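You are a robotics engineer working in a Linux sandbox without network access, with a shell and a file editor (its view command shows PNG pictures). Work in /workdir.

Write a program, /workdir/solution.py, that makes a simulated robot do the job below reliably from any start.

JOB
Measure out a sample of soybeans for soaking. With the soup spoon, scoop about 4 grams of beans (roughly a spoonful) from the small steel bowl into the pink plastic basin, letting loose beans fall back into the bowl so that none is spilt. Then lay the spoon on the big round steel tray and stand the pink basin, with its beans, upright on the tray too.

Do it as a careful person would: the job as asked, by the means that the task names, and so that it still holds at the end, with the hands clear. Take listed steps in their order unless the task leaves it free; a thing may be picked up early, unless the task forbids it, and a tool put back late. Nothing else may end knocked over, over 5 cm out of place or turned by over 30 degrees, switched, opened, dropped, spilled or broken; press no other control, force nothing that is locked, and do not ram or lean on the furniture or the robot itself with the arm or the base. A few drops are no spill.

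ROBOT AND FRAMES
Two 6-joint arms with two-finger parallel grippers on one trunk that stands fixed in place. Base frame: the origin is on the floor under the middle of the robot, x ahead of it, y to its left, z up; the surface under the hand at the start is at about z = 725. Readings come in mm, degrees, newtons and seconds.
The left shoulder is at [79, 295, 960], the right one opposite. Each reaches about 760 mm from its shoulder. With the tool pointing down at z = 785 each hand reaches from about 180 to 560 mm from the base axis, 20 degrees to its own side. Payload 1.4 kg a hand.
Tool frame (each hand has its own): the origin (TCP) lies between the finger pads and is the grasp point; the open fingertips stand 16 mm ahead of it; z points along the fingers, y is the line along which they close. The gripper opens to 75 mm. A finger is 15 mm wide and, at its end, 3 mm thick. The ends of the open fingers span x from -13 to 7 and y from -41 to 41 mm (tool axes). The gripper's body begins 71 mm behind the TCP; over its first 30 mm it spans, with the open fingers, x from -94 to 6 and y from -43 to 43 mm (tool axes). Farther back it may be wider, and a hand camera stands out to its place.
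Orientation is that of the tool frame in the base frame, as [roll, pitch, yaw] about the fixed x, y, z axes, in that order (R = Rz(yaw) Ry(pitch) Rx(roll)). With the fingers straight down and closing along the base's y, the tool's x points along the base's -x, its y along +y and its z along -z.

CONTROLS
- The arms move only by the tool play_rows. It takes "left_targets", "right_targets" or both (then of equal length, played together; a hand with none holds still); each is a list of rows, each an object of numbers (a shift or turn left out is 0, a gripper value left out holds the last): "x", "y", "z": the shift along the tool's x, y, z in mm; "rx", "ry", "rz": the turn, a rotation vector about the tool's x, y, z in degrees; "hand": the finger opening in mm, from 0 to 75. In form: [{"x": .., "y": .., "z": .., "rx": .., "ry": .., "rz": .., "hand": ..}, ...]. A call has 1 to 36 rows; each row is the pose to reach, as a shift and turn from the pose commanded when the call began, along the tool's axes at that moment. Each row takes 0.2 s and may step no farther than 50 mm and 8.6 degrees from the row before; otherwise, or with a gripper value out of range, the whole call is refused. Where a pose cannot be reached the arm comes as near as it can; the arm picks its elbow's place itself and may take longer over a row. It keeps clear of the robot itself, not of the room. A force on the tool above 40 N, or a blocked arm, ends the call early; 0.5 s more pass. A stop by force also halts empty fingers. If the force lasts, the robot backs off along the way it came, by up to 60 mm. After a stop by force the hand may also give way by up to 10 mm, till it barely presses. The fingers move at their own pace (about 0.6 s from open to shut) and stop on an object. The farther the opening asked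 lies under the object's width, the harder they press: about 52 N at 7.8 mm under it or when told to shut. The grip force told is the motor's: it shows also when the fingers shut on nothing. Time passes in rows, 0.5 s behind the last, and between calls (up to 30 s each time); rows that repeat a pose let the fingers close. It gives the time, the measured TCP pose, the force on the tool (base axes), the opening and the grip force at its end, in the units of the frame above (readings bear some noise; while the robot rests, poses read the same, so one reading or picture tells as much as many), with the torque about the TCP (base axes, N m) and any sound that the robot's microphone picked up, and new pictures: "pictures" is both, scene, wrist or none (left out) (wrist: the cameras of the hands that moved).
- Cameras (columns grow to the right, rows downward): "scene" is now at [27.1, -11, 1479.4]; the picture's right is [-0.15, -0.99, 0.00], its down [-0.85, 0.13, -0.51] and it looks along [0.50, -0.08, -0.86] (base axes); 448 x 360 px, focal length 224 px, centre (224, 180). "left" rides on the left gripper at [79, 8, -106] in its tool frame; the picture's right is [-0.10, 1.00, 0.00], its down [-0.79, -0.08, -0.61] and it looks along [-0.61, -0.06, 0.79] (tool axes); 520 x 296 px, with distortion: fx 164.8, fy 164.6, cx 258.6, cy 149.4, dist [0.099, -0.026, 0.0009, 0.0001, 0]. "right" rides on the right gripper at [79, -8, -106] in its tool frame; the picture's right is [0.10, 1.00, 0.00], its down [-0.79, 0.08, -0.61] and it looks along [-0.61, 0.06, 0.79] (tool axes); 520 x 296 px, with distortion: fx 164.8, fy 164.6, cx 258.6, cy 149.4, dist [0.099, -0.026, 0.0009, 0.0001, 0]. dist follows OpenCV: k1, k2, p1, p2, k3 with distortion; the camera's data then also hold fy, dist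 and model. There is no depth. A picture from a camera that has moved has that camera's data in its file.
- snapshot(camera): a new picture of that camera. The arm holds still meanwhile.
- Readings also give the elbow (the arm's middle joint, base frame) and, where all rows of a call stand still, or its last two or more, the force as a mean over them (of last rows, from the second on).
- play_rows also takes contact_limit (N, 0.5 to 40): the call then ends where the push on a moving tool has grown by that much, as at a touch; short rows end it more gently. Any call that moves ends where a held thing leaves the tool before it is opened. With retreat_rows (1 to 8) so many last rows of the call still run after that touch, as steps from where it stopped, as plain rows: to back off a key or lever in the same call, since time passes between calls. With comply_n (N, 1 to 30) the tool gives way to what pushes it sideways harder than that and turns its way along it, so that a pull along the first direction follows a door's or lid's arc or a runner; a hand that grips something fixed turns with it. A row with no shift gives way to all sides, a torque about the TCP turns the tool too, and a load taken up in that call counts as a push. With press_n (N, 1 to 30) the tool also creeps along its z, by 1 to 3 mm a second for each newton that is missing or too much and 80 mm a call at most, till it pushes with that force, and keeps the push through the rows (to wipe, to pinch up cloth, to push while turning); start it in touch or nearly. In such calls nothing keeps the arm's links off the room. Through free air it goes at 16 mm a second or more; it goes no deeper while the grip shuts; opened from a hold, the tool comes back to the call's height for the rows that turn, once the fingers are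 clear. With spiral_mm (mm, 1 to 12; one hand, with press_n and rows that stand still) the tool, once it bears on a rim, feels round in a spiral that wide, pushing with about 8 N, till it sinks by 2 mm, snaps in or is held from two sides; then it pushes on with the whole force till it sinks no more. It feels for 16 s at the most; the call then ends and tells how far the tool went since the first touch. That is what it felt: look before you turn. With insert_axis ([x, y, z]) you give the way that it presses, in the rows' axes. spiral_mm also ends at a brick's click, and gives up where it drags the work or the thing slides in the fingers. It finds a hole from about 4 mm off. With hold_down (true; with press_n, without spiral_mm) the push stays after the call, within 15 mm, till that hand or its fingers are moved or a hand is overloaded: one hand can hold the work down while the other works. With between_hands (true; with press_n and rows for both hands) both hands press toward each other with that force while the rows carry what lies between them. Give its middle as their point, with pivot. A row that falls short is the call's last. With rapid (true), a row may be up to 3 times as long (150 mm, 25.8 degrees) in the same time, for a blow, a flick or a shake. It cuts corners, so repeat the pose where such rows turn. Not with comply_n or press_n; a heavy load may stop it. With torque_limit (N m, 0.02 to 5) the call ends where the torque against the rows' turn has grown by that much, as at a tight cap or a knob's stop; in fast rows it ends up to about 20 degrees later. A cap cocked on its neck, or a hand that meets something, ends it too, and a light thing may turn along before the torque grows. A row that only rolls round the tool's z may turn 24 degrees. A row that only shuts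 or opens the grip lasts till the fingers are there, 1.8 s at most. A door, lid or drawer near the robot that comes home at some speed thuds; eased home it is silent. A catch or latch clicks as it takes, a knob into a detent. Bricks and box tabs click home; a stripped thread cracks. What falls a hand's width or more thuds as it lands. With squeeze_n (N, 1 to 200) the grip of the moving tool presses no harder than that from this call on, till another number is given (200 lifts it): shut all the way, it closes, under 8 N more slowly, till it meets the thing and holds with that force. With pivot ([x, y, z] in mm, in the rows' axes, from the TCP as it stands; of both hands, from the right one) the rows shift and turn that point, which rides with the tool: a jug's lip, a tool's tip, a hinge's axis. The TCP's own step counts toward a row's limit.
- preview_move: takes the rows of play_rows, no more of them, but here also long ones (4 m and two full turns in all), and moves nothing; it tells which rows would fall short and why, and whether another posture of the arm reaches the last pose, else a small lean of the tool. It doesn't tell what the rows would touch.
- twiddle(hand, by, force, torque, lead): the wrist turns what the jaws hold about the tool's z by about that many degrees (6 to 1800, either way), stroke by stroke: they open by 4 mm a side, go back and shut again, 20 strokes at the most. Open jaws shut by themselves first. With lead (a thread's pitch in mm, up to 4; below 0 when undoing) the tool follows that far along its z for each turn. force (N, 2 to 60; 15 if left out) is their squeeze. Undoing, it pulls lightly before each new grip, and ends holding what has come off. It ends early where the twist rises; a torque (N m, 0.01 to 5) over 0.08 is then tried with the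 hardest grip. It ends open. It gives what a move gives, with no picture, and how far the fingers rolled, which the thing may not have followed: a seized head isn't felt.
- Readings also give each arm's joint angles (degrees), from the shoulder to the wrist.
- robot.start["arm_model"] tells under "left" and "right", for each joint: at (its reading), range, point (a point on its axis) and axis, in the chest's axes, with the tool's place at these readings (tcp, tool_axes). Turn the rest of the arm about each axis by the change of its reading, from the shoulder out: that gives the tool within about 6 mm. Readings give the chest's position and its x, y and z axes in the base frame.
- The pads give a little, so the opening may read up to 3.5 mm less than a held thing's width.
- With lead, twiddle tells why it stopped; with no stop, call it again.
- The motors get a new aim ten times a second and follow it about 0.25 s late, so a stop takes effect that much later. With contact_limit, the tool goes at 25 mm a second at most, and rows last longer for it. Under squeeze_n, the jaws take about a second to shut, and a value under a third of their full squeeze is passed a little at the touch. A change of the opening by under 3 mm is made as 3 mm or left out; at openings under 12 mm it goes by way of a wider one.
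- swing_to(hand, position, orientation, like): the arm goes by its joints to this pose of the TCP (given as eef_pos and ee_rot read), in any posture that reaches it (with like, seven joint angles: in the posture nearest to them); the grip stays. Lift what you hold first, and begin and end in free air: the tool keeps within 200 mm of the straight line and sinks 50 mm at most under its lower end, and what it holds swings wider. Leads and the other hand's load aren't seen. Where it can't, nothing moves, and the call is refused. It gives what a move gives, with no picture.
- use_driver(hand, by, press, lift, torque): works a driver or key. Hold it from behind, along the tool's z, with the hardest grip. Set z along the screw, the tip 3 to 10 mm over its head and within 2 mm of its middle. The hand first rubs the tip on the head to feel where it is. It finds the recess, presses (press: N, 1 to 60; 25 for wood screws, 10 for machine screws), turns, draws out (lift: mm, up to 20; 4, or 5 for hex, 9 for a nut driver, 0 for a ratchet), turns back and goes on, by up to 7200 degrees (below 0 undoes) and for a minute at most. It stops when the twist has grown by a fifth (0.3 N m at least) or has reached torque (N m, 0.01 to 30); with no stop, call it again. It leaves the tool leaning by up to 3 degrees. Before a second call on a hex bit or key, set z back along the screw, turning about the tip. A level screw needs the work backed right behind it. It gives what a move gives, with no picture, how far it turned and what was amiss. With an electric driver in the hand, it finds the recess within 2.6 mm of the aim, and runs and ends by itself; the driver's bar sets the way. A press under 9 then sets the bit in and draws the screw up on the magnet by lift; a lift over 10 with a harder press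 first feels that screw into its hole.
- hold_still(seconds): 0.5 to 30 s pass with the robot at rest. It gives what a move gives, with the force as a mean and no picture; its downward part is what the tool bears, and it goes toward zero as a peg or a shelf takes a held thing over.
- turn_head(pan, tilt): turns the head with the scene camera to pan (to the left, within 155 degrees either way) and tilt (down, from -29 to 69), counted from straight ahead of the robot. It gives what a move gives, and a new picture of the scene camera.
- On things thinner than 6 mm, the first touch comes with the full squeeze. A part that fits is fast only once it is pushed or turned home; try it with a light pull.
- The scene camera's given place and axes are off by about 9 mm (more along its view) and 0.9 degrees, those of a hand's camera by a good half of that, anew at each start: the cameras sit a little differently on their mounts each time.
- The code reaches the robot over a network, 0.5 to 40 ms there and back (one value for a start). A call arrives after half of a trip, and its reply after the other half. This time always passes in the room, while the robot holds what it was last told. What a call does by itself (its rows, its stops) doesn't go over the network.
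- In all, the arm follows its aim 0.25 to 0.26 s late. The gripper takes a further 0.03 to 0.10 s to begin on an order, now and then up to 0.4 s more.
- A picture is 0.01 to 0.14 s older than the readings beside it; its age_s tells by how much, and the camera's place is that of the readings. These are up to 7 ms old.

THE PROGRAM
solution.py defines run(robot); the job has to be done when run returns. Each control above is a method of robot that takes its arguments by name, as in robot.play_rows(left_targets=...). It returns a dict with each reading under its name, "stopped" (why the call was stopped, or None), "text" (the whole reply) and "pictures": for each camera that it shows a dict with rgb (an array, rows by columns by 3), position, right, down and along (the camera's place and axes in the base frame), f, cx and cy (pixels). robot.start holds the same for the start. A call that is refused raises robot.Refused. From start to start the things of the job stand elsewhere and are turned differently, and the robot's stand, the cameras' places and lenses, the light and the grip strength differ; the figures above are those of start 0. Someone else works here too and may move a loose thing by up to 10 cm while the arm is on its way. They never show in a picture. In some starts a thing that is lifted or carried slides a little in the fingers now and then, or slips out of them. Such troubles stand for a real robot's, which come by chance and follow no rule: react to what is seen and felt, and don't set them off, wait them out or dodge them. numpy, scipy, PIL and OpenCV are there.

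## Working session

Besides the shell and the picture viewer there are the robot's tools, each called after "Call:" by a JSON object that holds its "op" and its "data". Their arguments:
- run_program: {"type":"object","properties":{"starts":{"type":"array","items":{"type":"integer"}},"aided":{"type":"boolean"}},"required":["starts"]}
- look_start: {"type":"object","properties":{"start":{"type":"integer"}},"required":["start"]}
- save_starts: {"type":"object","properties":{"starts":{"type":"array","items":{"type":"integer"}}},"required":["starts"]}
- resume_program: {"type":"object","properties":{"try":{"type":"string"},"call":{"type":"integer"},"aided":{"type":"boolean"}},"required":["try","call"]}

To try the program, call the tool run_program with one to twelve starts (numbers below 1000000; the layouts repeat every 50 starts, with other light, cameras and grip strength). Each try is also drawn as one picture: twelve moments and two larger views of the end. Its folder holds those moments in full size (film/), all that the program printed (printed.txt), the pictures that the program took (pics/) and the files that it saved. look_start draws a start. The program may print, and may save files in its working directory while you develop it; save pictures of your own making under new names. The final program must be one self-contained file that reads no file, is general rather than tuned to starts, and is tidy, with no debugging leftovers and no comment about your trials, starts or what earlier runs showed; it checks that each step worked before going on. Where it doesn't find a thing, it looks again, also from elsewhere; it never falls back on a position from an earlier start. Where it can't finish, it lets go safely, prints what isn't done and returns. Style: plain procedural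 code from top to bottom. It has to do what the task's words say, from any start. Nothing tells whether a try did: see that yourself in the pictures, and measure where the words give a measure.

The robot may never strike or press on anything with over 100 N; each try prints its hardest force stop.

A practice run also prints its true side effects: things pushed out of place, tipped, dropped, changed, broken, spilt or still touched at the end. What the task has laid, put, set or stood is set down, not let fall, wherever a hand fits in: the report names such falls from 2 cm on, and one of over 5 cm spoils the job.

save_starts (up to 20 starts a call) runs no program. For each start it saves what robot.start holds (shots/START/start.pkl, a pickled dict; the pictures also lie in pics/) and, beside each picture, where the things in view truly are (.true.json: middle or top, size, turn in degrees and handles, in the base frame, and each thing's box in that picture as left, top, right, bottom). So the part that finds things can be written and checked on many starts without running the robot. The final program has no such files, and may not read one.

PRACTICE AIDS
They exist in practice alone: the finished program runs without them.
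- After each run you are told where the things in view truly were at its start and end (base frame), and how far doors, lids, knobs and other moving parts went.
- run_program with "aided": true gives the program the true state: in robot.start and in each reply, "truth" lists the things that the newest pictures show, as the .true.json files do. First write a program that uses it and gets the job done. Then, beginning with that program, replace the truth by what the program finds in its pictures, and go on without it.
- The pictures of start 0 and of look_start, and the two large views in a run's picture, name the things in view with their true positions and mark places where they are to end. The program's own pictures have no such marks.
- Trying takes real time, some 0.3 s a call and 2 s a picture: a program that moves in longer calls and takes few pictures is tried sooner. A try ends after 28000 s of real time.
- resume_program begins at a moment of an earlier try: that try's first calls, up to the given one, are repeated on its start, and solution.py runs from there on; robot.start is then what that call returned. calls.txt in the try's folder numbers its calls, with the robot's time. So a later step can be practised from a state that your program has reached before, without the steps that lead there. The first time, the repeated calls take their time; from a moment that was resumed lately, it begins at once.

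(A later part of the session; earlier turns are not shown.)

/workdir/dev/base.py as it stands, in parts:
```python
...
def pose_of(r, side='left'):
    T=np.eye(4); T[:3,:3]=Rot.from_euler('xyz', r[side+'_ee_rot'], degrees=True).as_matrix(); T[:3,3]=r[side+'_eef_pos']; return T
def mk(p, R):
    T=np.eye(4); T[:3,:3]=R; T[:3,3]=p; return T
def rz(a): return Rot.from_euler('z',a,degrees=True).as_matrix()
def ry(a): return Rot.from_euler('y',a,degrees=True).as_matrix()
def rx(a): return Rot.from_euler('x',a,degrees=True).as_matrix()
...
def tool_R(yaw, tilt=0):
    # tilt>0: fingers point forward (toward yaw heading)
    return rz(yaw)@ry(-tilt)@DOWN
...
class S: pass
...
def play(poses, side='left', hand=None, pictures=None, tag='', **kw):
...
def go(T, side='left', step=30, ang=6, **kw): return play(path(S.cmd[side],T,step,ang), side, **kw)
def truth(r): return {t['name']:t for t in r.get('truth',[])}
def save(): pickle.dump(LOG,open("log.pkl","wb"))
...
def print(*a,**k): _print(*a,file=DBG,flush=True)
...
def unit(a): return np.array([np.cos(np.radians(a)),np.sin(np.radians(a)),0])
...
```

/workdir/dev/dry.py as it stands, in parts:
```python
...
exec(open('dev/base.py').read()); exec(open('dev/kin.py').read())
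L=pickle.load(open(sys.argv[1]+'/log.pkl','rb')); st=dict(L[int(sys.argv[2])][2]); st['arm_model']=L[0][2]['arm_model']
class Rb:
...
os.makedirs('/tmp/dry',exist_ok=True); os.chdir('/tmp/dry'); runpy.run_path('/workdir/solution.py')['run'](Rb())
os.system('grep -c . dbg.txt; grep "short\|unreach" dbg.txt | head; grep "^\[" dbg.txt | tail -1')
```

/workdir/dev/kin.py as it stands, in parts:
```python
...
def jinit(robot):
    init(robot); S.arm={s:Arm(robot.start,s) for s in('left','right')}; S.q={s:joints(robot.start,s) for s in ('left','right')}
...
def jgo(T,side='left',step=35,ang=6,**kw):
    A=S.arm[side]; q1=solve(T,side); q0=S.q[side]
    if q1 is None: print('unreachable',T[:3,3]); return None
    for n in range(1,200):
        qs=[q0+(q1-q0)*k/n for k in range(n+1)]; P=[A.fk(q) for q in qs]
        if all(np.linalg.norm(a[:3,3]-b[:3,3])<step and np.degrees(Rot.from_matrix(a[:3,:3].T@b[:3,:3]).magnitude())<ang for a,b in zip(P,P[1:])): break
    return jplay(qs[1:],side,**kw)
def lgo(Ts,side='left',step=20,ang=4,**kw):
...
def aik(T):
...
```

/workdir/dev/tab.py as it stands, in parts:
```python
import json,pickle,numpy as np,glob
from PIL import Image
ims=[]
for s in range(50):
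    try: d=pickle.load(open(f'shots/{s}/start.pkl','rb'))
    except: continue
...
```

View /workdir/dev/v.png

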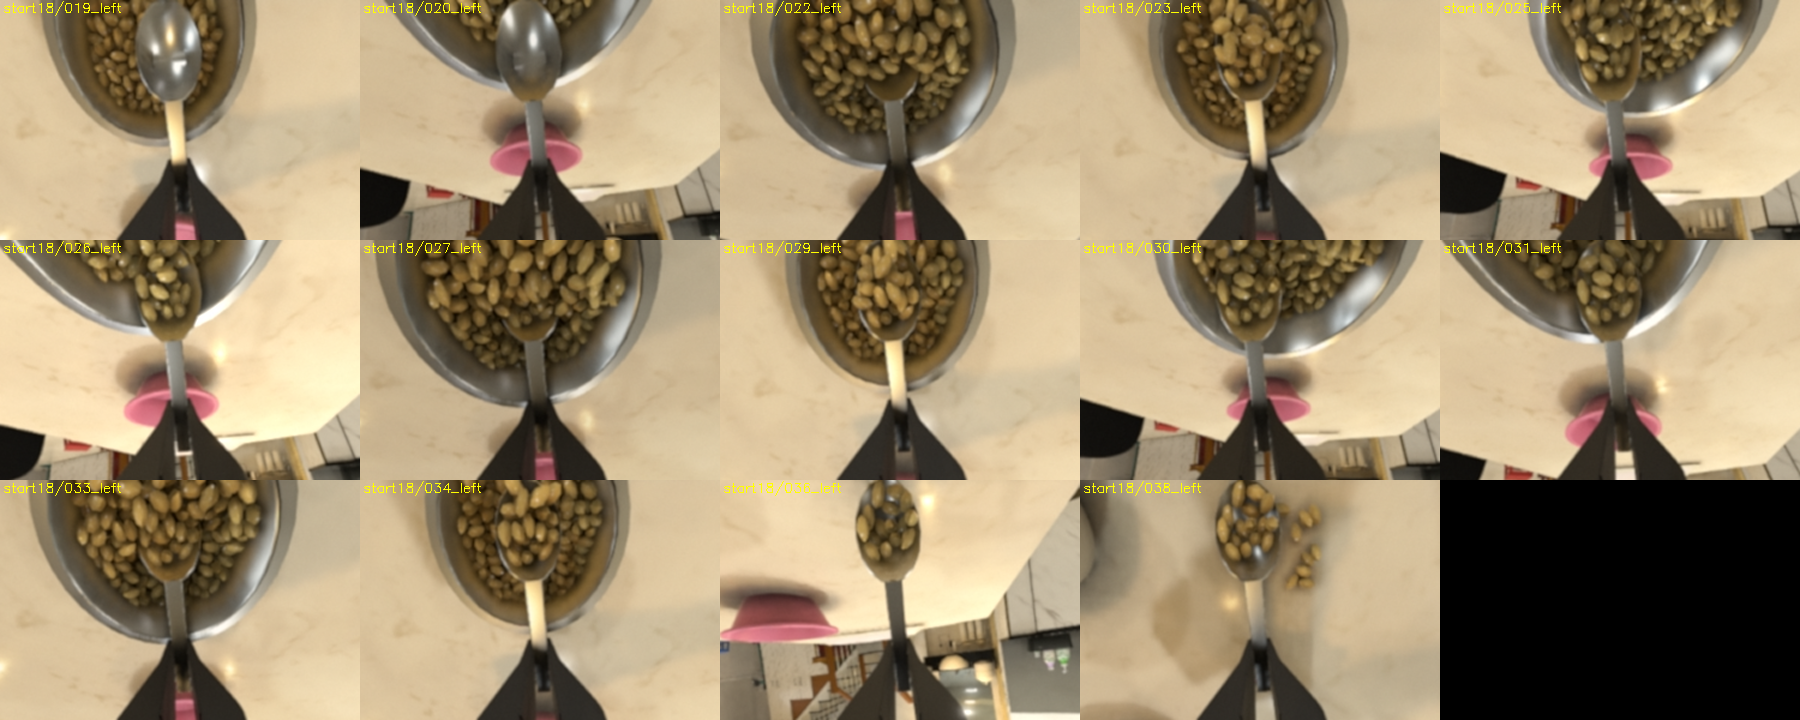

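```bash
cd /workdir; python3 - <<'E'
import cv2,numpy as np,glob
P='runs/012_start18/'
a=cv2.imread(P+'pics/038_left.png'); b=cv2.imread(P+'pics/038_scene.png'); c=cv2.imread(P+'pics/036_left.png'); d=cv2.imread(P+'pics/034_left.png')
r=lambda i,s: cv2.resize(i,None,fx=s,fy=s,interpolation=cv2.INTER_CUBIC)
o=np.hstack([r(d[0:110,210:290],5),r(c[0:110,210:290],5),r(a[0:110,210:330],5),r(b[150:260,160:260],5)])
cv2.imwrite('dev/v.png',o)
E
```

```text
(no output)
```

View /workdir/dev/v.png

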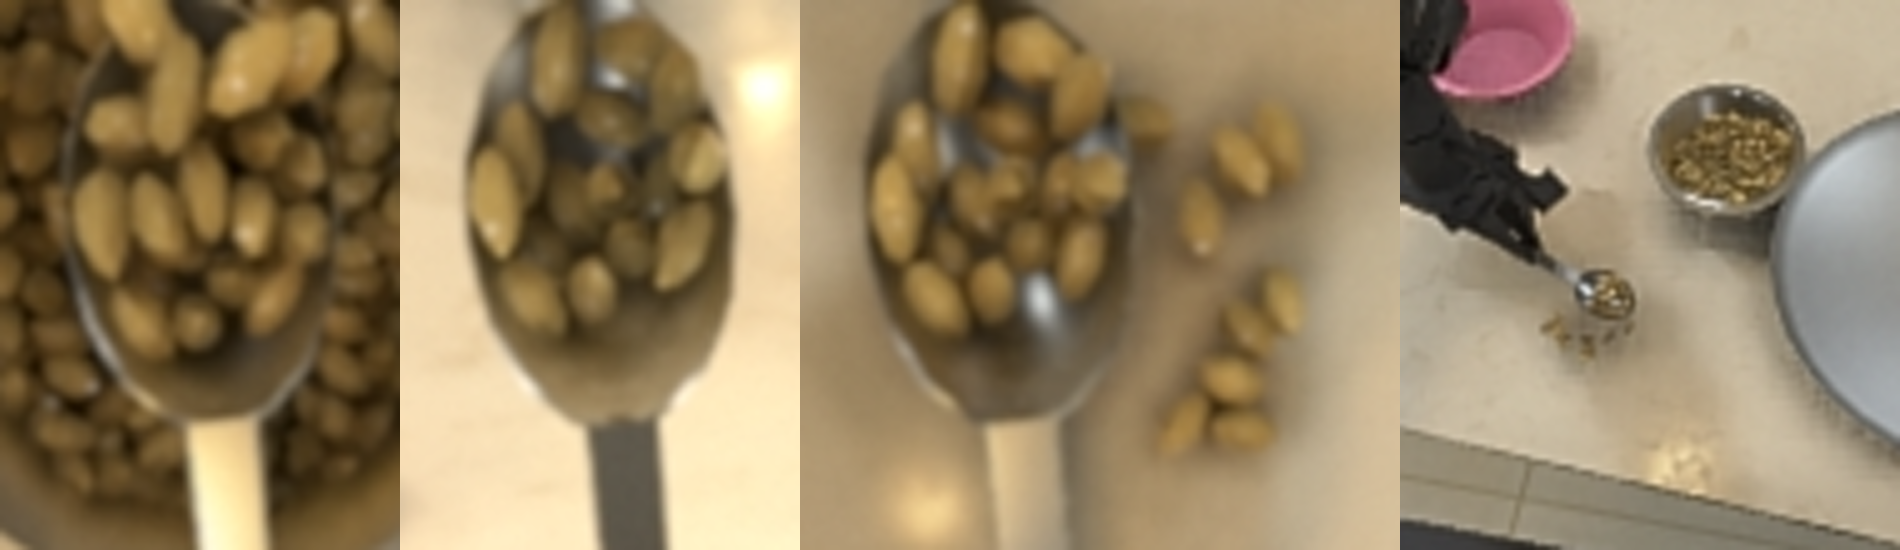

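```bash
cd /workdir; cat >> dev/kin.py <<'E'
TIP=np.array([67.5,0,13.])
def spoon_at(c,h,s,z,th,roll=0,side=0):
    R=rz(h)@ry(th)@rx(roll); p=np.array([c[0],c[1],0])+unit(h)*s+unit(h+90)*side+[0,0,z]
    return mk(p-R@TIP,R)
def radial(c): return np.degrees(np.arctan2(c[1]-300,c[0]-60))
def solve(T,side='left',q=None):
    q=aik(T); A=S.arm[side]
    return q if q is not None and (q>A.lim[:,0]).all() and (q<A.lim[:,1]).all() else None
E
cat > dev/t8.py <<'E'
def run(robot):
    jinit(robot); A=S.arm['left']
    go(mk([230,-450,1000],tool_R(-30,0)),side='right',tag='park')
    r=robot.start; a=25
    G=mk([-32,0,19.5],tool_R(180,-a))
    def spoon(r):
        s=truth(r).get('soup spoon',None) or truth(robot.start)['soup spoon']; return mk([s['centre'][0],s['centre'][1],725],rz(s['yaw']-90))
    up=lambda T,d: mk(T[:3,3]+[0,0,d],T[:3,:3])
    r=jgo(up(spoon(r)@G,110),hand=36,pictures='wrist',tag='sp')
    for k in range(3):
        P=spoon(r); r=lgo(up(P@G,18),pictures='wrist',tag='sp')
        if np.linalg.norm(spoon(r)-P)<3: break
        lgo(up(P@G,110)); r=jgo(up(spoon(r)@G,110),pictures='wrist',tag='sp')
    lgo(up(P@G,-8),step=6,tag='touch'); r=play([S.cmd['left']]*5,hand=0,tag='shut')
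    r=lgo(up(P@G,110),pictures='wrist',tag='lifted'); print(truth(r).get('soup spoon'))
    def T(*a,**k): return spoon_at(*a,**k)@G
    b=np.array(truth(robot.start)['steel bowl']['centre'])
    for n,shed in enumerate((35,55,65,75)):
        h=radial(b)+85
        r=jgo(T(b,h,20,830,5),tag='to')
        r=lgo(T(b,h,20,805,10),pictures='wrist',tag='over'); t=truth(r); print(t['soup spoon'])
        off=np.array(t['soup spoon']['centre'])-(pose_of(r)@np.linalg.inv(G)@[0,0,6.5,1])[:3]; print('off',off); off=off if np.linalg.norm(off)<25 else off*0
        b=np.array(t['steel bowl']['centre']); c=b-off
        P=[T(c,h,s,z-off[2],th) for s,z,th in [(-10,775,45),(10,755,45),(35,751,36),(43,760,28),(42,775,22),(25,785,25)]]
        lgo(P[0],tag='entry'); r=lgo(P[1:],step=6,ang=3,pictures='wrist',tag='scooped')
        r=lgo([T(c,h,10,780-off[2],shed)]*3,step=8,ang=5,pictures='wrist',tag='shed')
        r=lgo([T(c,h,25,805-off[2],10)],step=10,ang=6,pictures='wrist',tag='level')
        d=np.array([60,300,0])+unit(-8+n*11)*300; h2=radial(d)+70
        r=lgo([T(c,h,25,830,10)],tag='carry'); r=jgo(T(d,h2,0,830,10),tag='carry',step=25)
        r=lgo(T(d,h2,0,760,10),pictures='wrist',tag='load')
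        q=solve(T(d,h2,0,760,10))
        def steep(th):
            best=min(((abs(aik(T(d,x,0,742,th))[5]+90),x) for x in np.arange(h2-10,h2+60,1.) if aik(T(d,x,0,742,th)) is not None)); return T(d,best[1],0,742,th)
        jgo(steep(50),tag='tilt')
        for th in (80,90,100,110): r=jgo(steep(th),ang=4,pictures='wrist',tag=f'th{th}')
        jgo(steep(50),tag='tilt',ang=8)
        r=jgo(T(d,h2,75,765,0),pictures='wrist',tag='pile')
        lgo(T(d,h2,75,830,0))
    save()
E
cat dev/base.py dev/kin.py dev/t8.py > solution.py; python3 - <<'E'
s=open('dev/dry.py').read()
s=s.replace("L=pickle.load(open(sys.argv[1]+'/log.pkl','rb')); st=dict(L[int(sys.argv[2])][2]); st['arm_model']=L[0][2]['arm_model']","""import json
if len(sys.argv)>2:
    L=pickle.load(open(sys.argv[1]+'/log.pkl','rb')); st=dict(L[int(sys.argv[2])][2]); st['arm_model']=L[0][2]['arm_model']
else:
    st=pickle.load(open(f'shots/{sys.argv[1]}/start.pkl','rb')); st['truth']=sum((json.load(open(f'shots/{sys.argv[1]}/pics/000_{c}.true.json'))['things'] for c in('scene','left')),[])""")
s=s.replace('grep -c . dbg.txt; ','').replace("| head;","| head -4;")
open('dev/dry.py','w').write(s)
E
for s in 4 27 34 44 40 14; do echo $s; python3 -W ignore dev/dry.py $s 2>&1 | tail -5 | cut -c1-150; done
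```

```text
4
unreachable [336.4 292.7 833.3]
unreachable [332.7 345.5 833.3]
unreachable [319.  396.7 833.3]
unreachable [295.8 444.4 833.3]
[70]  t=0.0 cmd=[337.4 402.7 840.5] err=[-0.  0. -0.] rot=[ 0. -0. -0.] F=[-0.1, 0.9, 0.9] w=75.1 stop=None
27
unreachable [336.4 292.7 833.3]
unreachable [332.7 345.5 833.3]
unreachable [319.  396.7 833.3]
unreachable [295.8 444.4 833.3]
[70]  t=0.0 cmd=[337.4 402.7 840.5] err=[-0. -0. -0.] rot=[-0.  0. -0.] F=[0.8, 0.6, 0.2] w=75.0 stop=None
34
unreachable [336.4 292.7 833.3]
unreachable [332.7 345.5 833.3]
unreachable [319.  396.7 833.3]
unreachable [295.8 444.4 833.3]
[70]  t=0.0 cmd=[337.4 402.7 840.5] err=[0. 0. 0.] rot=[-0. -0.  0.] F=[-0.4, 1.0, -0.1] w=75.0 stop=None
44
unreachable [336.4 292.7 833.3]
unreachable [332.7 345.5 833.3]
unreachable [319.  396.7 833.3]
unreachable [295.8 444.4 833.3]
[70]  t=0.0 cmd=[337.4 402.7 840.5] err=[0. 0. 0.] rot=[0. 0. 0.] F=[-0.6, -0.3, -0.2] w=74.9 stop=None
40
unreachable [336.4 292.7 833.3]
unreachable [332.7 345.5 833.3]
unreachable [319.  396.7 833.3]
IK short [465.1  91.9 877.8] 19.0 [  15.1   57.9   48.5   88.    42.5 -113.9]
[70]  t=0.0 cmd=[337.4 402.7 840.5] err=[-0. -0. -0.] rot=[ 0. -0. -0.] F=[0.8, 0.2, -0.9] w=75.1 stop=None
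14
unreachable [336.4 292.7 833.3]
unreachable [332.7 345.5 833.3]
unreachable [319.  396.7 833.3]
IK short [409.6 -10.5 873.3] 2.4 [  31.2   58.4   46.3   88.    46.6 -108.8]
[70]  t=0.0 cmd=[337.4 402.7 840.5] err=[0. 0. 0.] rot=[-0.  0.  0.] F=[0.5, 0.1, 0.0] w=74.9 stop=None
```

```bash
cd /workdir; python3 - <<'E'
s=open('dev/t8.py').read()
s=s.replace("min(((abs(aik(T(d,x,0,742,th))[5]+90),x) for x in np.arange(h2-10,h2+60,1.) if aik(T(d,x,0,742,th)) is not None))","min(((abs(aik(T(d,x,0,742,th))[1:4].sum()-178),x) for x in np.arange(h2-10,h2+80,.5) if solve(T(d,x,0,742,th)) is not None))")
s=s.replace("(80,90,100,110)","(80,90,100,108)").replace("        r=lgo([T(c,h,10,780-off[2],shed)]*3","        r=lgo([T(c,h+max(0,shed-50)*.5,10,780-off[2],shed)]*3")
open('dev/t8.py','w').write(s)
E
cat dev/base.py dev/kin.py dev/t8.py > solution.py; for s in 4 27 34 44 40 14; do echo $s; python3 -W ignore dev/dry.py $s 2>&1 | tail -5 | cut -c1-150; done
```

```text
4
[74]  t=0.0 cmd=[337.4 402.7 840.5] err=[ 0.  0. -0.] rot=[-0. -0. -0.] F=[-0.1, 0.9, 0.9] w=75.1 stop=None
27
[74]  t=0.0 cmd=[337.4 402.7 840.5] err=[-0. -0. -0.] rot=[-0.  0. -0.] F=[0.8, 0.6, 0.2] w=75.0 stop=None
34
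[74]  t=0.0 cmd=[337.4 402.7 840.5] err=[ 0. -0.  0.] rot=[-0.  0.  0.] F=[-0.4, 1.0, -0.1] w=75.0 stop=None
44
[74]  t=0.0 cmd=[337.4 402.7 840.5] err=[0. 0. 0.] rot=[ 0. -0. -0.] F=[-0.6, -0.3, -0.2] w=74.9 stop=None
40
[74]  t=0.0 cmd=[337.4 402.7 840.5] err=[-0. -0.  0.] rot=[ 0. -0.  0.] F=[0.8, 0.2, -0.9] w=75.1 stop=None
14
[74]  t=0.0 cmd=[337.4 402.7 840.5] err=[ 0. -0. -0.] rot=[-0. -0.  0.] F=[0.5, 0.1, 0.0] w=74.9 stop=None
```

Call:
{"op": "run_program", "data": {"starts": [4,27,34,44,40,14], "aided": true}}

```text
start 4: the program ran to its end; ended at 152 s after 74 calls; force stops 0; side effects: none; picture: runs/013_start4/film.png
truly, at the start (base frame, mm): soup spoon middle [352.0, 330.0, 731.0], turned -117.0 degrees; steel bowl middle [420.0, 100.0, 755.0], turned 90.0 degrees; plastic basin middle [529.0, 253.0, 751.0], turned -99.0 degrees; round tray middle [360.0, -128.0, 735.0], turned 90.0 degrees
truly, at the end (base frame, mm): soup spoon middle [352.0, 330.0, 731.0], turned -117.0 degrees; steel bowl middle [420.0, 100.0, 755.0], turned 90.0 degrees; plastic basin middle [548.0, 281.0, 751.0], turned -80.0 degrees; round tray middle [360.0, -128.0, 735.0], turned 90.0 degrees; tea cup middle [401.0, -569.0, 781.0], turned 90.0 degrees; tea cup middle [408.0, -645.0, 781.0], turned 90.0 degrees; tea cup middle [472.0, -648.0, 781.0], turned 90.0 degrees; tea tray middle [515.0, -500.0, 742.0], turned 87.0 degrees; teapot lid middle [568.0, -616.0, 888.0], turned -120.0 degrees; teapot middle [569.0, -613.0, 818.0], turned -120.0 degrees

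start 27: the program ran to its end; ended at 151 s after 74 calls; force stops 0; side effects: spilled 6 ml or g; spoon is still touched; something was spilt; picture: runs/013_start27/film.png
truly, at the start (base frame, mm): soup spoon middle [296.0, 353.0, 731.0], turned -153.0 degrees; steel bowl middle [420.0, 100.0, 755.0], turned 90.0 degrees; plastic basin middle [548.0, 281.0, 751.0], turned 25.0 degrees; round tray middle [360.0, -128.0, 735.0], turned 90.0 degrees
truly, at the end (base frame, mm): soup spoon middle [328.0, 434.0, 820.0], turned -173.0 degrees; steel bowl middle [420.0, 100.0, 755.0], turned 90.0 degrees; plastic basin middle [548.0, 281.0, 751.0], turned 25.0 degrees; round tray middle [360.0, -128.0, 735.0], turned 90.0 degrees; tea cup middle [402.0, -569.0, 781.0], turned 90.0 degrees; tea cup middle [408.0, -645.0, 781.0], turned 90.0 degrees; tea cup middle [473.0, -648.0, 781.0], turned 90.0 degrees; tea tray middle [515.0, -500.0, 742.0], turned 87.0 degrees; teapot lid middle [568.0, -616.0, 888.0], turned -120.0 degrees; teapot middle [570.0, -613.0, 818.0], turned -120.0 degrees

start 34: the program ran to its end; ended at 157 s after 77 calls; force stops 0; side effects: soybean bowl tipped; spilled 44 ml or g; soybean bowl was pushed out of place; something was spilt; picture: runs/013_start34/film.png
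truly, at the start (base frame, mm): soup spoon middle [272.0, 165.0, 731.0], turned -175.0 degrees; steel bowl middle [420.0, 100.0, 755.0], turned 90.0 degrees; plastic basin middle [484.0, 262.0, 751.0], turned -3.0 degrees; round tray middle [360.0, -128.0, 735.0], turned 90.0 degrees
truly, at the end (base frame, mm): soup spoon middle [320.0, 192.0, 731.0], turned -178.0 degrees; steel bowl middle [301.0, 99.0, 775.0], turned 4.0 degrees; plastic basin middle [484.0, 262.0, 751.0], turned -3.0 degrees; round tray middle [359.0, -129.0, 735.0], turned 90.0 degrees; tea cup middle [402.0, -569.0, 781.0], turned 90.0 degrees; tea cup middle [408.0, -645.0, 781.0], turned 90.0 degrees; tea cup middle [473.0, -648.0, 781.0], turned 90.0 degrees; tea tray middle [515.0, -500.0, 742.0], turned 87.0 degrees; teapot lid middle [568.0, -616.0, 888.0], turned -120.0 degrees; teapot middle [570.0, -613.0, 818.0], turned -120.0 degrees

start 44: the program ran to its end; ended at 160 s after 74 calls; force stops 0; side effects: spilled 9 ml or g; spoon is still touched; something was spilt; picture: runs/013_start44/film.png
truly, at the start (base frame, mm): soup spoon middle [376.0, 235.0, 731.0], turned -25.0 degrees; steel bowl middle [363.0, 29.0, 755.0], turned 91.0 degrees; plastic basin middle [538.0, 168.0, 751.0], turned -77.0 degrees; round tray middle [410.0, -228.0, 735.0], turned 90.0 degrees
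truly, at the end (base frame, mm): soup spoon middle [327.0, 435.0, 843.0], turned -173.0 degrees; steel bowl middle [365.0, 31.0, 755.0], turned 90.0 degrees; plastic basin middle [538.0, 168.0, 751.0], turned -77.0 degrees; round tray middle [410.0, -228.0, 735.0], turned 90.0 degrees; tea cup middle [452.0, -669.0, 781.0], turned 90.0 degrees; tea cup middle [458.0, -745.0, 781.0], turned 90.0 degrees; tea tray middle [565.0, -600.0, 742.0], turned 87.0 degrees

start 40: the program ran to its end; ended at 155 s after 74 calls; force stops 0; side effects: spilled 6 ml or g; spoon is still touched; something was spilt; picture: runs/013_start40/film.png
truly, at the start (base frame, mm): soup spoon middle [313.0, 213.0, 731.0], turned -39.0 degrees; steel bowl middle [470.0, 100.0, 755.0], turned 90.0 degrees; plastic basin middle [582.0, 271.0, 751.0], turned -38.0 degrees; round tray middle [410.0, -128.0, 735.0], turned 90.0 degrees
truly, at the end (base frame, mm): soup spoon middle [329.0, 435.0, 831.0], turned -174.0 degrees; steel bowl middle [470.0, 100.0, 755.0], turned 90.0 degrees; plastic basin middle [582.0, 271.0, 751.0], turned -38.0 degrees; round tray middle [410.0, -128.0, 735.0], turned 90.0 degrees; tea cup middle [451.0, -569.0, 781.0], turned 90.0 degrees; tea cup middle [458.0, -645.0, 781.0], turned 90.0 degrees; tea cup middle [522.0, -648.0, 781.0], turned 90.0 degrees; tea tray middle [565.0, -500.0, 742.0], turned 87.0 degrees; teapot lid middle [618.0, -616.0, 888.0], turned -120.0 degrees

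start 14: the program ran to its end; ended at 163 s after 74 calls; force stops 0; side effects: spilled 6 ml or g; spoon is still touched; something was spilt; picture: runs/013_start14/film.png
truly, at the start (base frame, mm): soup spoon middle [340.0, 294.0, 731.0], turned -21.0 degrees; steel bowl middle [420.0, 0.0, 755.0], turned 90.0 degrees; plastic basin middle [515.0, 163.0, 751.0], turned 167.0 degrees; round tray middle [360.0, -228.0, 735.0], turned 90.0 degrees
truly, at the end (base frame, mm): soup spoon middle [334.0, 430.0, 832.0], turned -175.0 degrees; steel bowl middle [420.0, 0.0, 755.0], turned 90.0 degrees; plastic basin middle [515.0, 163.0, 751.0], turned 167.0 degrees; round tray middle [360.0, -228.0, 735.0], turned 90.0 degrees; tea cup middle [401.0, -669.0, 781.0], turned 90.0 degrees; tea tray middle [515.0, -600.0, 742.0], turned 87.0 degrees; tea cup middle [408.0, -745.0, 781.0], turned 90.0 degrees; tea cup middle [472.0, -748.0, 781.0], turned 90.0 degrees; bagged shirt middle [635.0, 720.0, 735.0]
```

```bash
cd /workdir; cat > dev/tags.py <<'E'
import sys,pickle,cv2,numpy as np
# tags.py out scale crop tags runs...   one row per run (wrapped)
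out,sc=sys.argv[1],float(sys.argv[2]); c=[int(x) for x in sys.argv[3].split(',')]; tags=sys.argv[4].split(','); cols=int(sys.argv[5]); ims=[]
for run in sys.argv[6:]:
    for i,(tag,_,r) in enumerate(pickle.load(open(run+'/log.pkl','rb'))):
        if tag in tags and 'left' in r.get('pictures',{}):
            im=cv2.resize(r['pictures']['left']['rgb'][c[1]:c[3],c[0]:c[2],::-1],None,fx=sc,fy=sc,interpolation=cv2.INTER_CUBIC if sc>1 else cv2.INTER_AREA)
            cv2.putText(im,f"{run.split('start')[-1]}/{i} {tag}",(2,im.shape[0]-4),0,0.4,(255,255,0),1); ims.append(im)
while len(ims)%cols: ims.append(ims[0]*0)
cv2.imwrite(out,np.vstack([np.hstack(ims[i:i+cols]) for i in range(0,len(ims),cols)]))
E
for R in runs/013*; do echo $R; grep -A2 "lifted" $R/dbg.txt | tail -1 | cut -c1-150; grep "^off" $R/dbg.txt | tr '\n' ' '; grep -c "stop=[^N]" $R/dbg.txt; done; python3 dev/tags.py dev/v.png 1.3 205,0,305,115 load,th80,th90,th100,th108 15 runs/013_start4 runs/013_start27 runs/013_start34
```

```text
runs/013_start14
{'name': 'soup spoon', 'centre': [340.0, 294.0, 842.0], 'size': [40.0, 135.0, 13.0], 'yaw': -22.0, 'tilt': 1, 'foot_top_z': [835.0, 849.0]}
off [2.6 2.8 0.8] off [2.6 2.8 1.8] off [2.3 2.4 3. ] off [2.9 3.2 4.8] 0
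runs/013_start27
{'name': 'soup spoon', 'centre': [292.0, 350.0, 835.0], 'size': [40.0, 135.0, 13.0], 'yaw': -151.0, 'tilt': 2, 'foot_top_z': [827.0, 844.0]}
off [-7.7 -0.9 -4.4] off [-7.5 -0.6 -5.1] off [-6.8 -1.2 -4.8] off [-7.1 -0.4 -4.9] 0
runs/013_start34
{'name': 'soup spoon', 'centre': [320.0, 192.0, 731.0], 'size': [40.0, 135.0, 13.0], 'yaw': -178.0, 'tilt': 0, 'foot_top_z': [725.0, 738.0]}
off [-73.4 130.9 -78.9] off [-41.6 130.8 -76.5] off [ -52.2   93.2 -117.3] off [-13.4 154.5 -80.2] 0
runs/013_start4
{'name': 'soup spoon', 'centre': [352.0, 330.0, 731.0], 'size': [40.0, 135.0, 13.0], 'yaw': -117.0, 'tilt': 0, 'foot_top_z': [725.0, 738.0]}
off [-40.9 269.8 -78.3] off [-40.5 267.8 -76.8] off [-40.7 269.  -76.4] off [-39.2 268.2 -77. ] 0
runs/013_start40
{'name': 'soup spoon', 'centre': [315.0, 213.0, 840.0], 'size': [40.0, 135.0, 13.0], 'yaw': -38.0, 'tilt': 2, 'foot_top_z': [832.0, 848.0]}
off [-2.7 -1.3  0.7] off [-2.2 -1.8  2.5] off [-2.6 -2.2  3.2] off [-2.  -1.8  5.1] 0
runs/013_start44
{'name': 'soup spoon', 'centre': [379.0, 231.0, 838.0], 'size': [40.0, 135.0, 13.0], 'yaw': -22.0, 'tilt': 1, 'foot_top_z': [830.0, 846.0]}
off [1.2 5.5 2. ] off [0.2 5.6 5.8] off [ 0.1  5.  11.2] off [-0.5  4.4 14.8] 0
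```

View /workdir/dev/v.png

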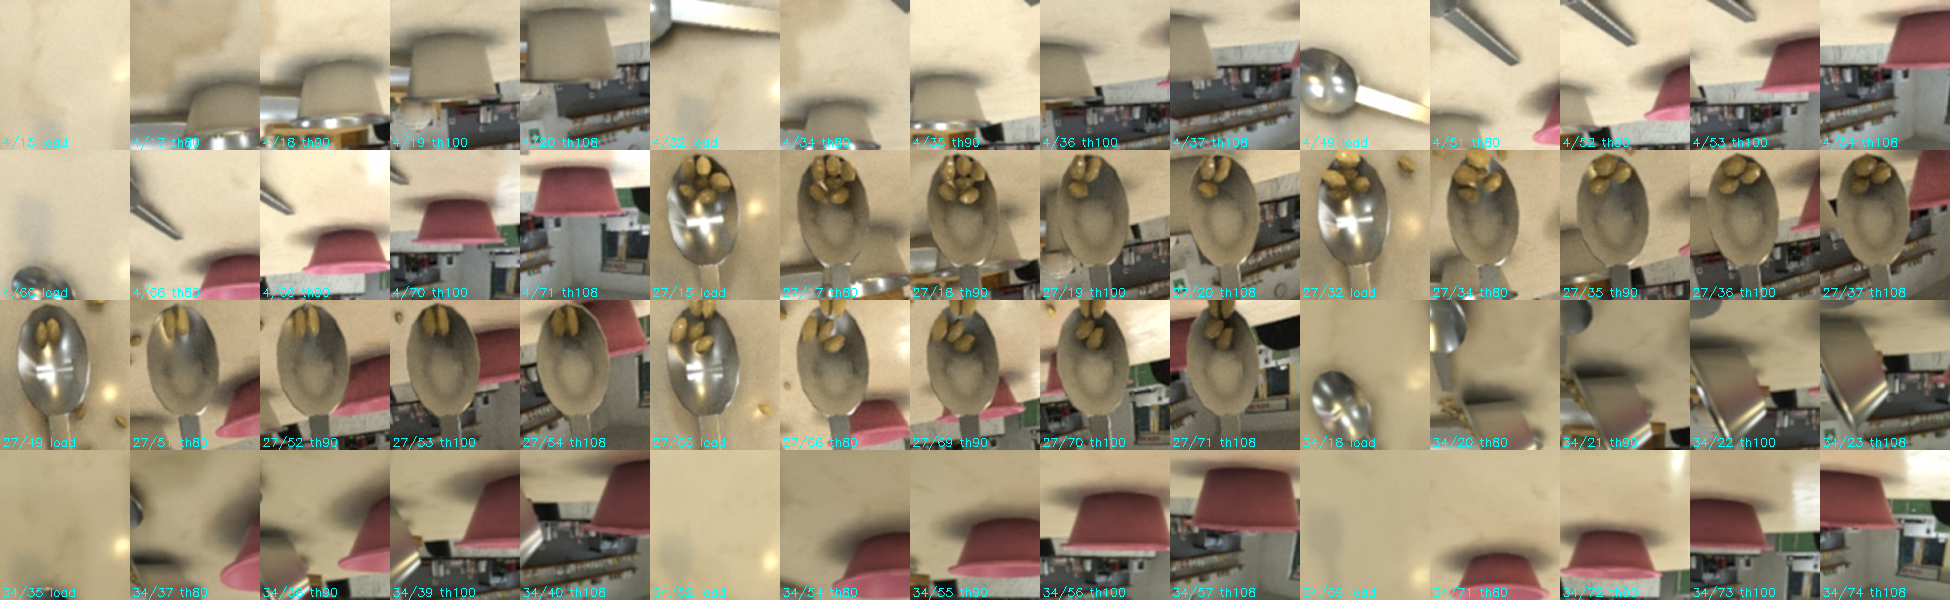

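```bash
cd /workdir; ls; ls dev runs; cat dev/base.py; cat dev/kin.py
```

```text
dev
pics
runs
shots
solution.py
start0
dev:
a1.py
a2.py
a3.py
a4.py
a5.py
a6.py
a6b.py
a7.py
a8.py
a9.py
base.py
cal.pkl
cam.py
dry.py
fit.py
kin.py
m0.png
m1.png
m2.png
m3.png
m4.png
mont.py
t1.py
t2.py
t3.py
t4.py
t5.py
t6.py
t7.py
t8.py
tab.py
tags.py
v.png

runs:
002_start1
005_start0
006_start0
007_start18
008_start18
009_start18
010_start0
010_start13
010_start4
011_start18
012_start18
013_start14
013_start27
013_start34
013_start4
013_start40
013_start44
import numpy as np, pickle
from scipy.spatial.transform import Rotation as Rot
np.set_printoptions(precision=1, suppress=True, linewidth=160)

def pose_of(r, side='left'):
    T=np.eye(4); T[:3,:3]=Rot.from_euler('xyz', r[side+'_ee_rot'], degrees=True).as_matrix(); T[:3,3]=r[side+'_eef_pos']; return T
def mk(p, R):
    T=np.eye(4); T[:3,:3]=R; T[:3,3]=p; return T
def rz(a): return Rot.from_euler('z',a,degrees=True).as_matrix()
def ry(a): return Rot.from_euler('y',a,degrees=True).as_matrix()
def rx(a): return Rot.from_euler('x',a,degrees=True).as_matrix()
DOWN=np.diag([-1.,1,-1])
def tool_R(yaw, tilt=0):
    # tilt>0: fingers point forward (toward yaw heading)
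    return rz(yaw)@ry(-tilt)@DOWN
LOG=[]
class S: pass
def init(robot):
    S.robot=robot; S.r=robot.start; S.cmd={s:pose_of(robot.start,s) for s in ('left','right')}; LOG.append(('start',None,robot.start))
def path(A,B,step=30,ang=6):
    rv=Rot.from_matrix(A[:3,:3].T@B[:3,:3]).as_rotvec()
    n=int(max(1,np.ceil(np.linalg.norm(B[:3,3]-A[:3,3])/step),np.ceil(np.degrees(np.linalg.norm(rv))/ang)))
    return [mk(A[:3,3]+(B[:3,3]-A[:3,3])*k/n, A[:3,:3]@Rot.from_rotvec(rv*k/n).as_matrix()) for k in range(1,n+1)]
def play(poses, side='left', hand=None, pictures=None, tag='', **kw):
    while poses:
        ch,poses=poses[:36],poses[36:]
        rows=[]
        for P in ch:
            D=np.linalg.inv(S.cmd[side])@P; v=Rot.from_matrix(D[:3,:3]).as_rotvec(degrees=True)
            row=dict(x=D[0,3],y=D[1,3],z=D[2,3],rx=v[0],ry=v[1],rz=v[2])
            if hand is not None: row['hand']=hand
            rows.append({k:float(x) for k,x in row.items()})
        a=dict(kw); a[side+'_targets']=rows
        if pictures and not poses: a['pictures']=pictures
        r=S.robot.play_rows(**a); S.r=r; S.cmd[side]=ch[-1]
        LOG.append((tag,ch[-1].copy(),r))
        M=pose_of(r,side)
        print(f"[{len(LOG)-1}] {tag} t={r['time_s']} cmd={ch[-1][:3,3]} err={M[:3,3]-ch[-1][:3,3]} rot={Rot.from_matrix(M[:3,:3]@ch[-1][:3,:3].T).as_rotvec(degrees=True)} F={r[side+'_wrist_force']} w={r[side+'_grip_width']} stop={r['stopped']}")
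        if r['stopped']: print(r['text']); S.cmd[side]=M; break
    return r
def go(T, side='left', step=30, ang=6, **kw): return play(path(S.cmd[side],T,step,ang), side, **kw)
def truth(r): return {t['name']:t for t in r.get('truth',[])}
def save(): pickle.dump(LOG,open("log.pkl","wb"))
_print=print
DBG=open("dbg.txt","w") if "__file__" not in globals() or "dev" not in __file__ else None
def print(*a,**k): _print(*a,file=DBG,flush=True)
import time
def unit(a): return np.array([np.cos(np.radians(a)),np.sin(np.radians(a)),0])
def swing(T,side='left',tag='swing',like=None):
    a={} if like is None else dict(like=[float(x) for x in np.insert(like,2,0)])
    r=S.robot.swing_to(hand=side,position=[float(x) for x in T[:3,3]],orientation=[float(x) for x in Rot.from_matrix(T[:3,:3]).as_euler('xyz',degrees=True)],**a)
    S.r=r; S.cmd[side]=T.copy(); LOG.append((tag,T.copy(),r)); M=pose_of(r,side)
    print(f"[{len(LOG)-1}] {tag} t={r['time_s']} cmd={T[:3,3]} err={M[:3,3]-T[:3,3]} stop={r['stopped']}"); return r
def snap(c,tag='snap'):
    r=S.robot.snapshot(camera=c); LOG.append((tag,None,r)); return r
JOINTS=[0,1,3,4,5,6]
class Arm:
    def __init__(s, start, side):
        m=start['arm_model'][side]; o=np.array(start['chest position'],float); C=np.array(start['chest axes'],float).T
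        s.q0=np.array(m['at'])[JOINTS]; s.lim=np.array(m['range'])[JOINTS]
        s.pt=np.array(m['point'])[JOINTS]@C.T+o; s.ax=np.array(m['axis'])[JOINTS]@C.T; s.ax/=np.linalg.norm(s.ax,axis=1)[:,None]
        s.T0=mk(C@np.array(m['tcp'])+o, Rot.from_matrix(C@np.array(m['tool_axes']).T).as_matrix())
    def fk(s,q,jac=False):
        Rs=Rot.from_rotvec(s.ax*np.radians(q-s.q0)[:,None]).as_matrix(); R=np.eye(3); t=np.zeros(3); P=[];A=[]
        for i in range(6):
            P.append(R@s.pt[i]+t); A.append(R@s.ax[i]); t=t+R@(s.pt[i]-Rs[i]@s.pt[i]); R=R@Rs[i]
        T=mk(t,R)@s.T0
        if not jac: return T
        P=np.array(P);A=np.array(A)
        return T,np.vstack([np.cross(A,T[:3,3]-P).T,200*A.T])*np.pi/180
    def ik(s,T,q):
        q=np.array(q,float)
        for it in range(60):
            F,J=s.fk(q,True); e=np.r_[T[:3,3]-F[:3,3],200*Rot.from_matrix(T[:3,:3]@F[:3,:3].T).as_rotvec()]
            if np.linalg.norm(e)<0.02: break
            d=np.linalg.solve(J.T@J+0.01*np.eye(6),J.T@e); d*=min(1,25/np.abs(d).max()); q=np.clip(q+d,s.lim[:,0],s.lim[:,1])
        return q,np.linalg.norm(e)
def joints(r,side='left'): return np.array(r[side+'_joint angles'])[JOINTS]
PLAY=np.array([0.2,0.65,0.5,0.3,0.25,0.25])
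def jinit(robot):
    init(robot); S.arm={s:Arm(robot.start,s) for s in('left','right')}; S.q={s:joints(robot.start,s) for s in ('left','right')}
def seed(T,side):
    d=T[:2,3]-S.arm[side].pt[0,:2]; a=np.degrees(np.arctan2(d[1],d[0])); y=np.degrees(np.arctan2(-T[1,0],-T[0,0]))
    return np.array([-a if side=='left' else a,35,90,50,90,np.clip(((y-a+180)%360-180)*(1 if side=='left' else -1),-110,110)])
def solve(T,side='left',q=None):
    q,e=S.arm[side].ik(T,seed(T,side) if q is None else q)
    return q if e<0.1 else None
def jplay(qs,side='left',comp=True,**kw):
    A=S.arm[side]; q=joints(S.r,side); out=[]; off=np.zeros(6)
    for n in qs:
        d=n-q; off=np.where(np.abs(d)>0.05,np.sign(d)*PLAY,off); q=n
        out.append(A.fk(np.clip(n+off*comp,A.lim[:,0]+.3,A.lim[:,1]-.3)))
    r=play(out,side,**kw); S.q[side]=qs[-1]; D=A.fk(qs[-1]); M=pose_of(r,side)
    print('     want',D[:3,3],'off',M[:3,3]-D[:3,3],'dq',joints(r,side)-qs[-1]); return r
def jgo(T,side='left',step=35,ang=6,**kw):
    A=S.arm[side]; q1=solve(T,side); q0=S.q[side]
    if q1 is None: print('unreachable',T[:3,3]); return None
    for n in range(1,200):
        qs=[q0+(q1-q0)*k/n for k in range(n+1)]; P=[A.fk(q) for q in qs]
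        if all(np.linalg.norm(a[:3,3]-b[:3,3])<step and np.degrees(Rot.from_matrix(a[:3,:3].T@b[:3,:3]).magnitude())<ang for a,b in zip(P,P[1:])): break
    return jplay(qs[1:],side,**kw)
def lgo(Ts,side='left',step=20,ang=4,**kw):
    A=S.arm[side]; q=S.q[side]; cur=A.fk(q); qs=[]
    for T in (Ts if isinstance(Ts,list) else [Ts]):
        for P in path(cur,T,step,ang):
            q,e=A.ik(P,q)
            if e>0.1: print('IK short',P[:3,3],round(e,1),q)
            qs.append(q)
        cur=T
    return jplay(qs,side,**kw)
def aik(T):
    W=T[:3,3]-166.5*T[:3,2]-44*T[:3,0]-[60,300,960]
    az=np.arctan2(W[1],W[0]); er=np.array([np.cos(az),np.sin(az),0]); et=np.array([-er[1],er[0],0])
    z=T[:3,2]; sg=np.arctan2(z@er,z[2])%(2*np.pi); q5=np.arcsin(np.clip(z@et,-1,1))
    r=W@er-20-74*np.sin(sg); h=W[2]-74*np.cos(sg); c=(r*r+h*h-264**2-252.2**2)/(2*264*252.2)
    if abs(c)>1: return None
    e=np.arccos(c); q2=np.arctan2(r,h)-np.arctan2(252.2*np.sin(e),264+252.2*c); q3=e+np.radians(13.77)
    n=-np.cos(sg)*er+[0,0,np.sin(sg)]
    q6=np.arctan2(-T[:3,1]@n,-T[:3,0]@n)
    return np.degrees([-az,q2,q3,sg-q2-q3,np.pi/2+q5,q6])
TIP=np.array([67.5,0,13.])
def spoon_at(c,h,s,z,th,roll=0,side=0):
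    R=rz(h)@ry(th)@rx(roll); p=np.array([c[0],c[1],0])+unit(h)*s+unit(h+90)*side+[0,0,z]
    return mk(p-R@TIP,R)
def radial(c): return np.degrees(np.arctan2(c[1]-300,c[0]-60))
def solve(T,side='left',q=None):
    q=aik(T); A=S.arm[side]
    return q if q is not None and (q>A.lim[:,0]).all() and (q<A.lim[:,1]).all() else None
```

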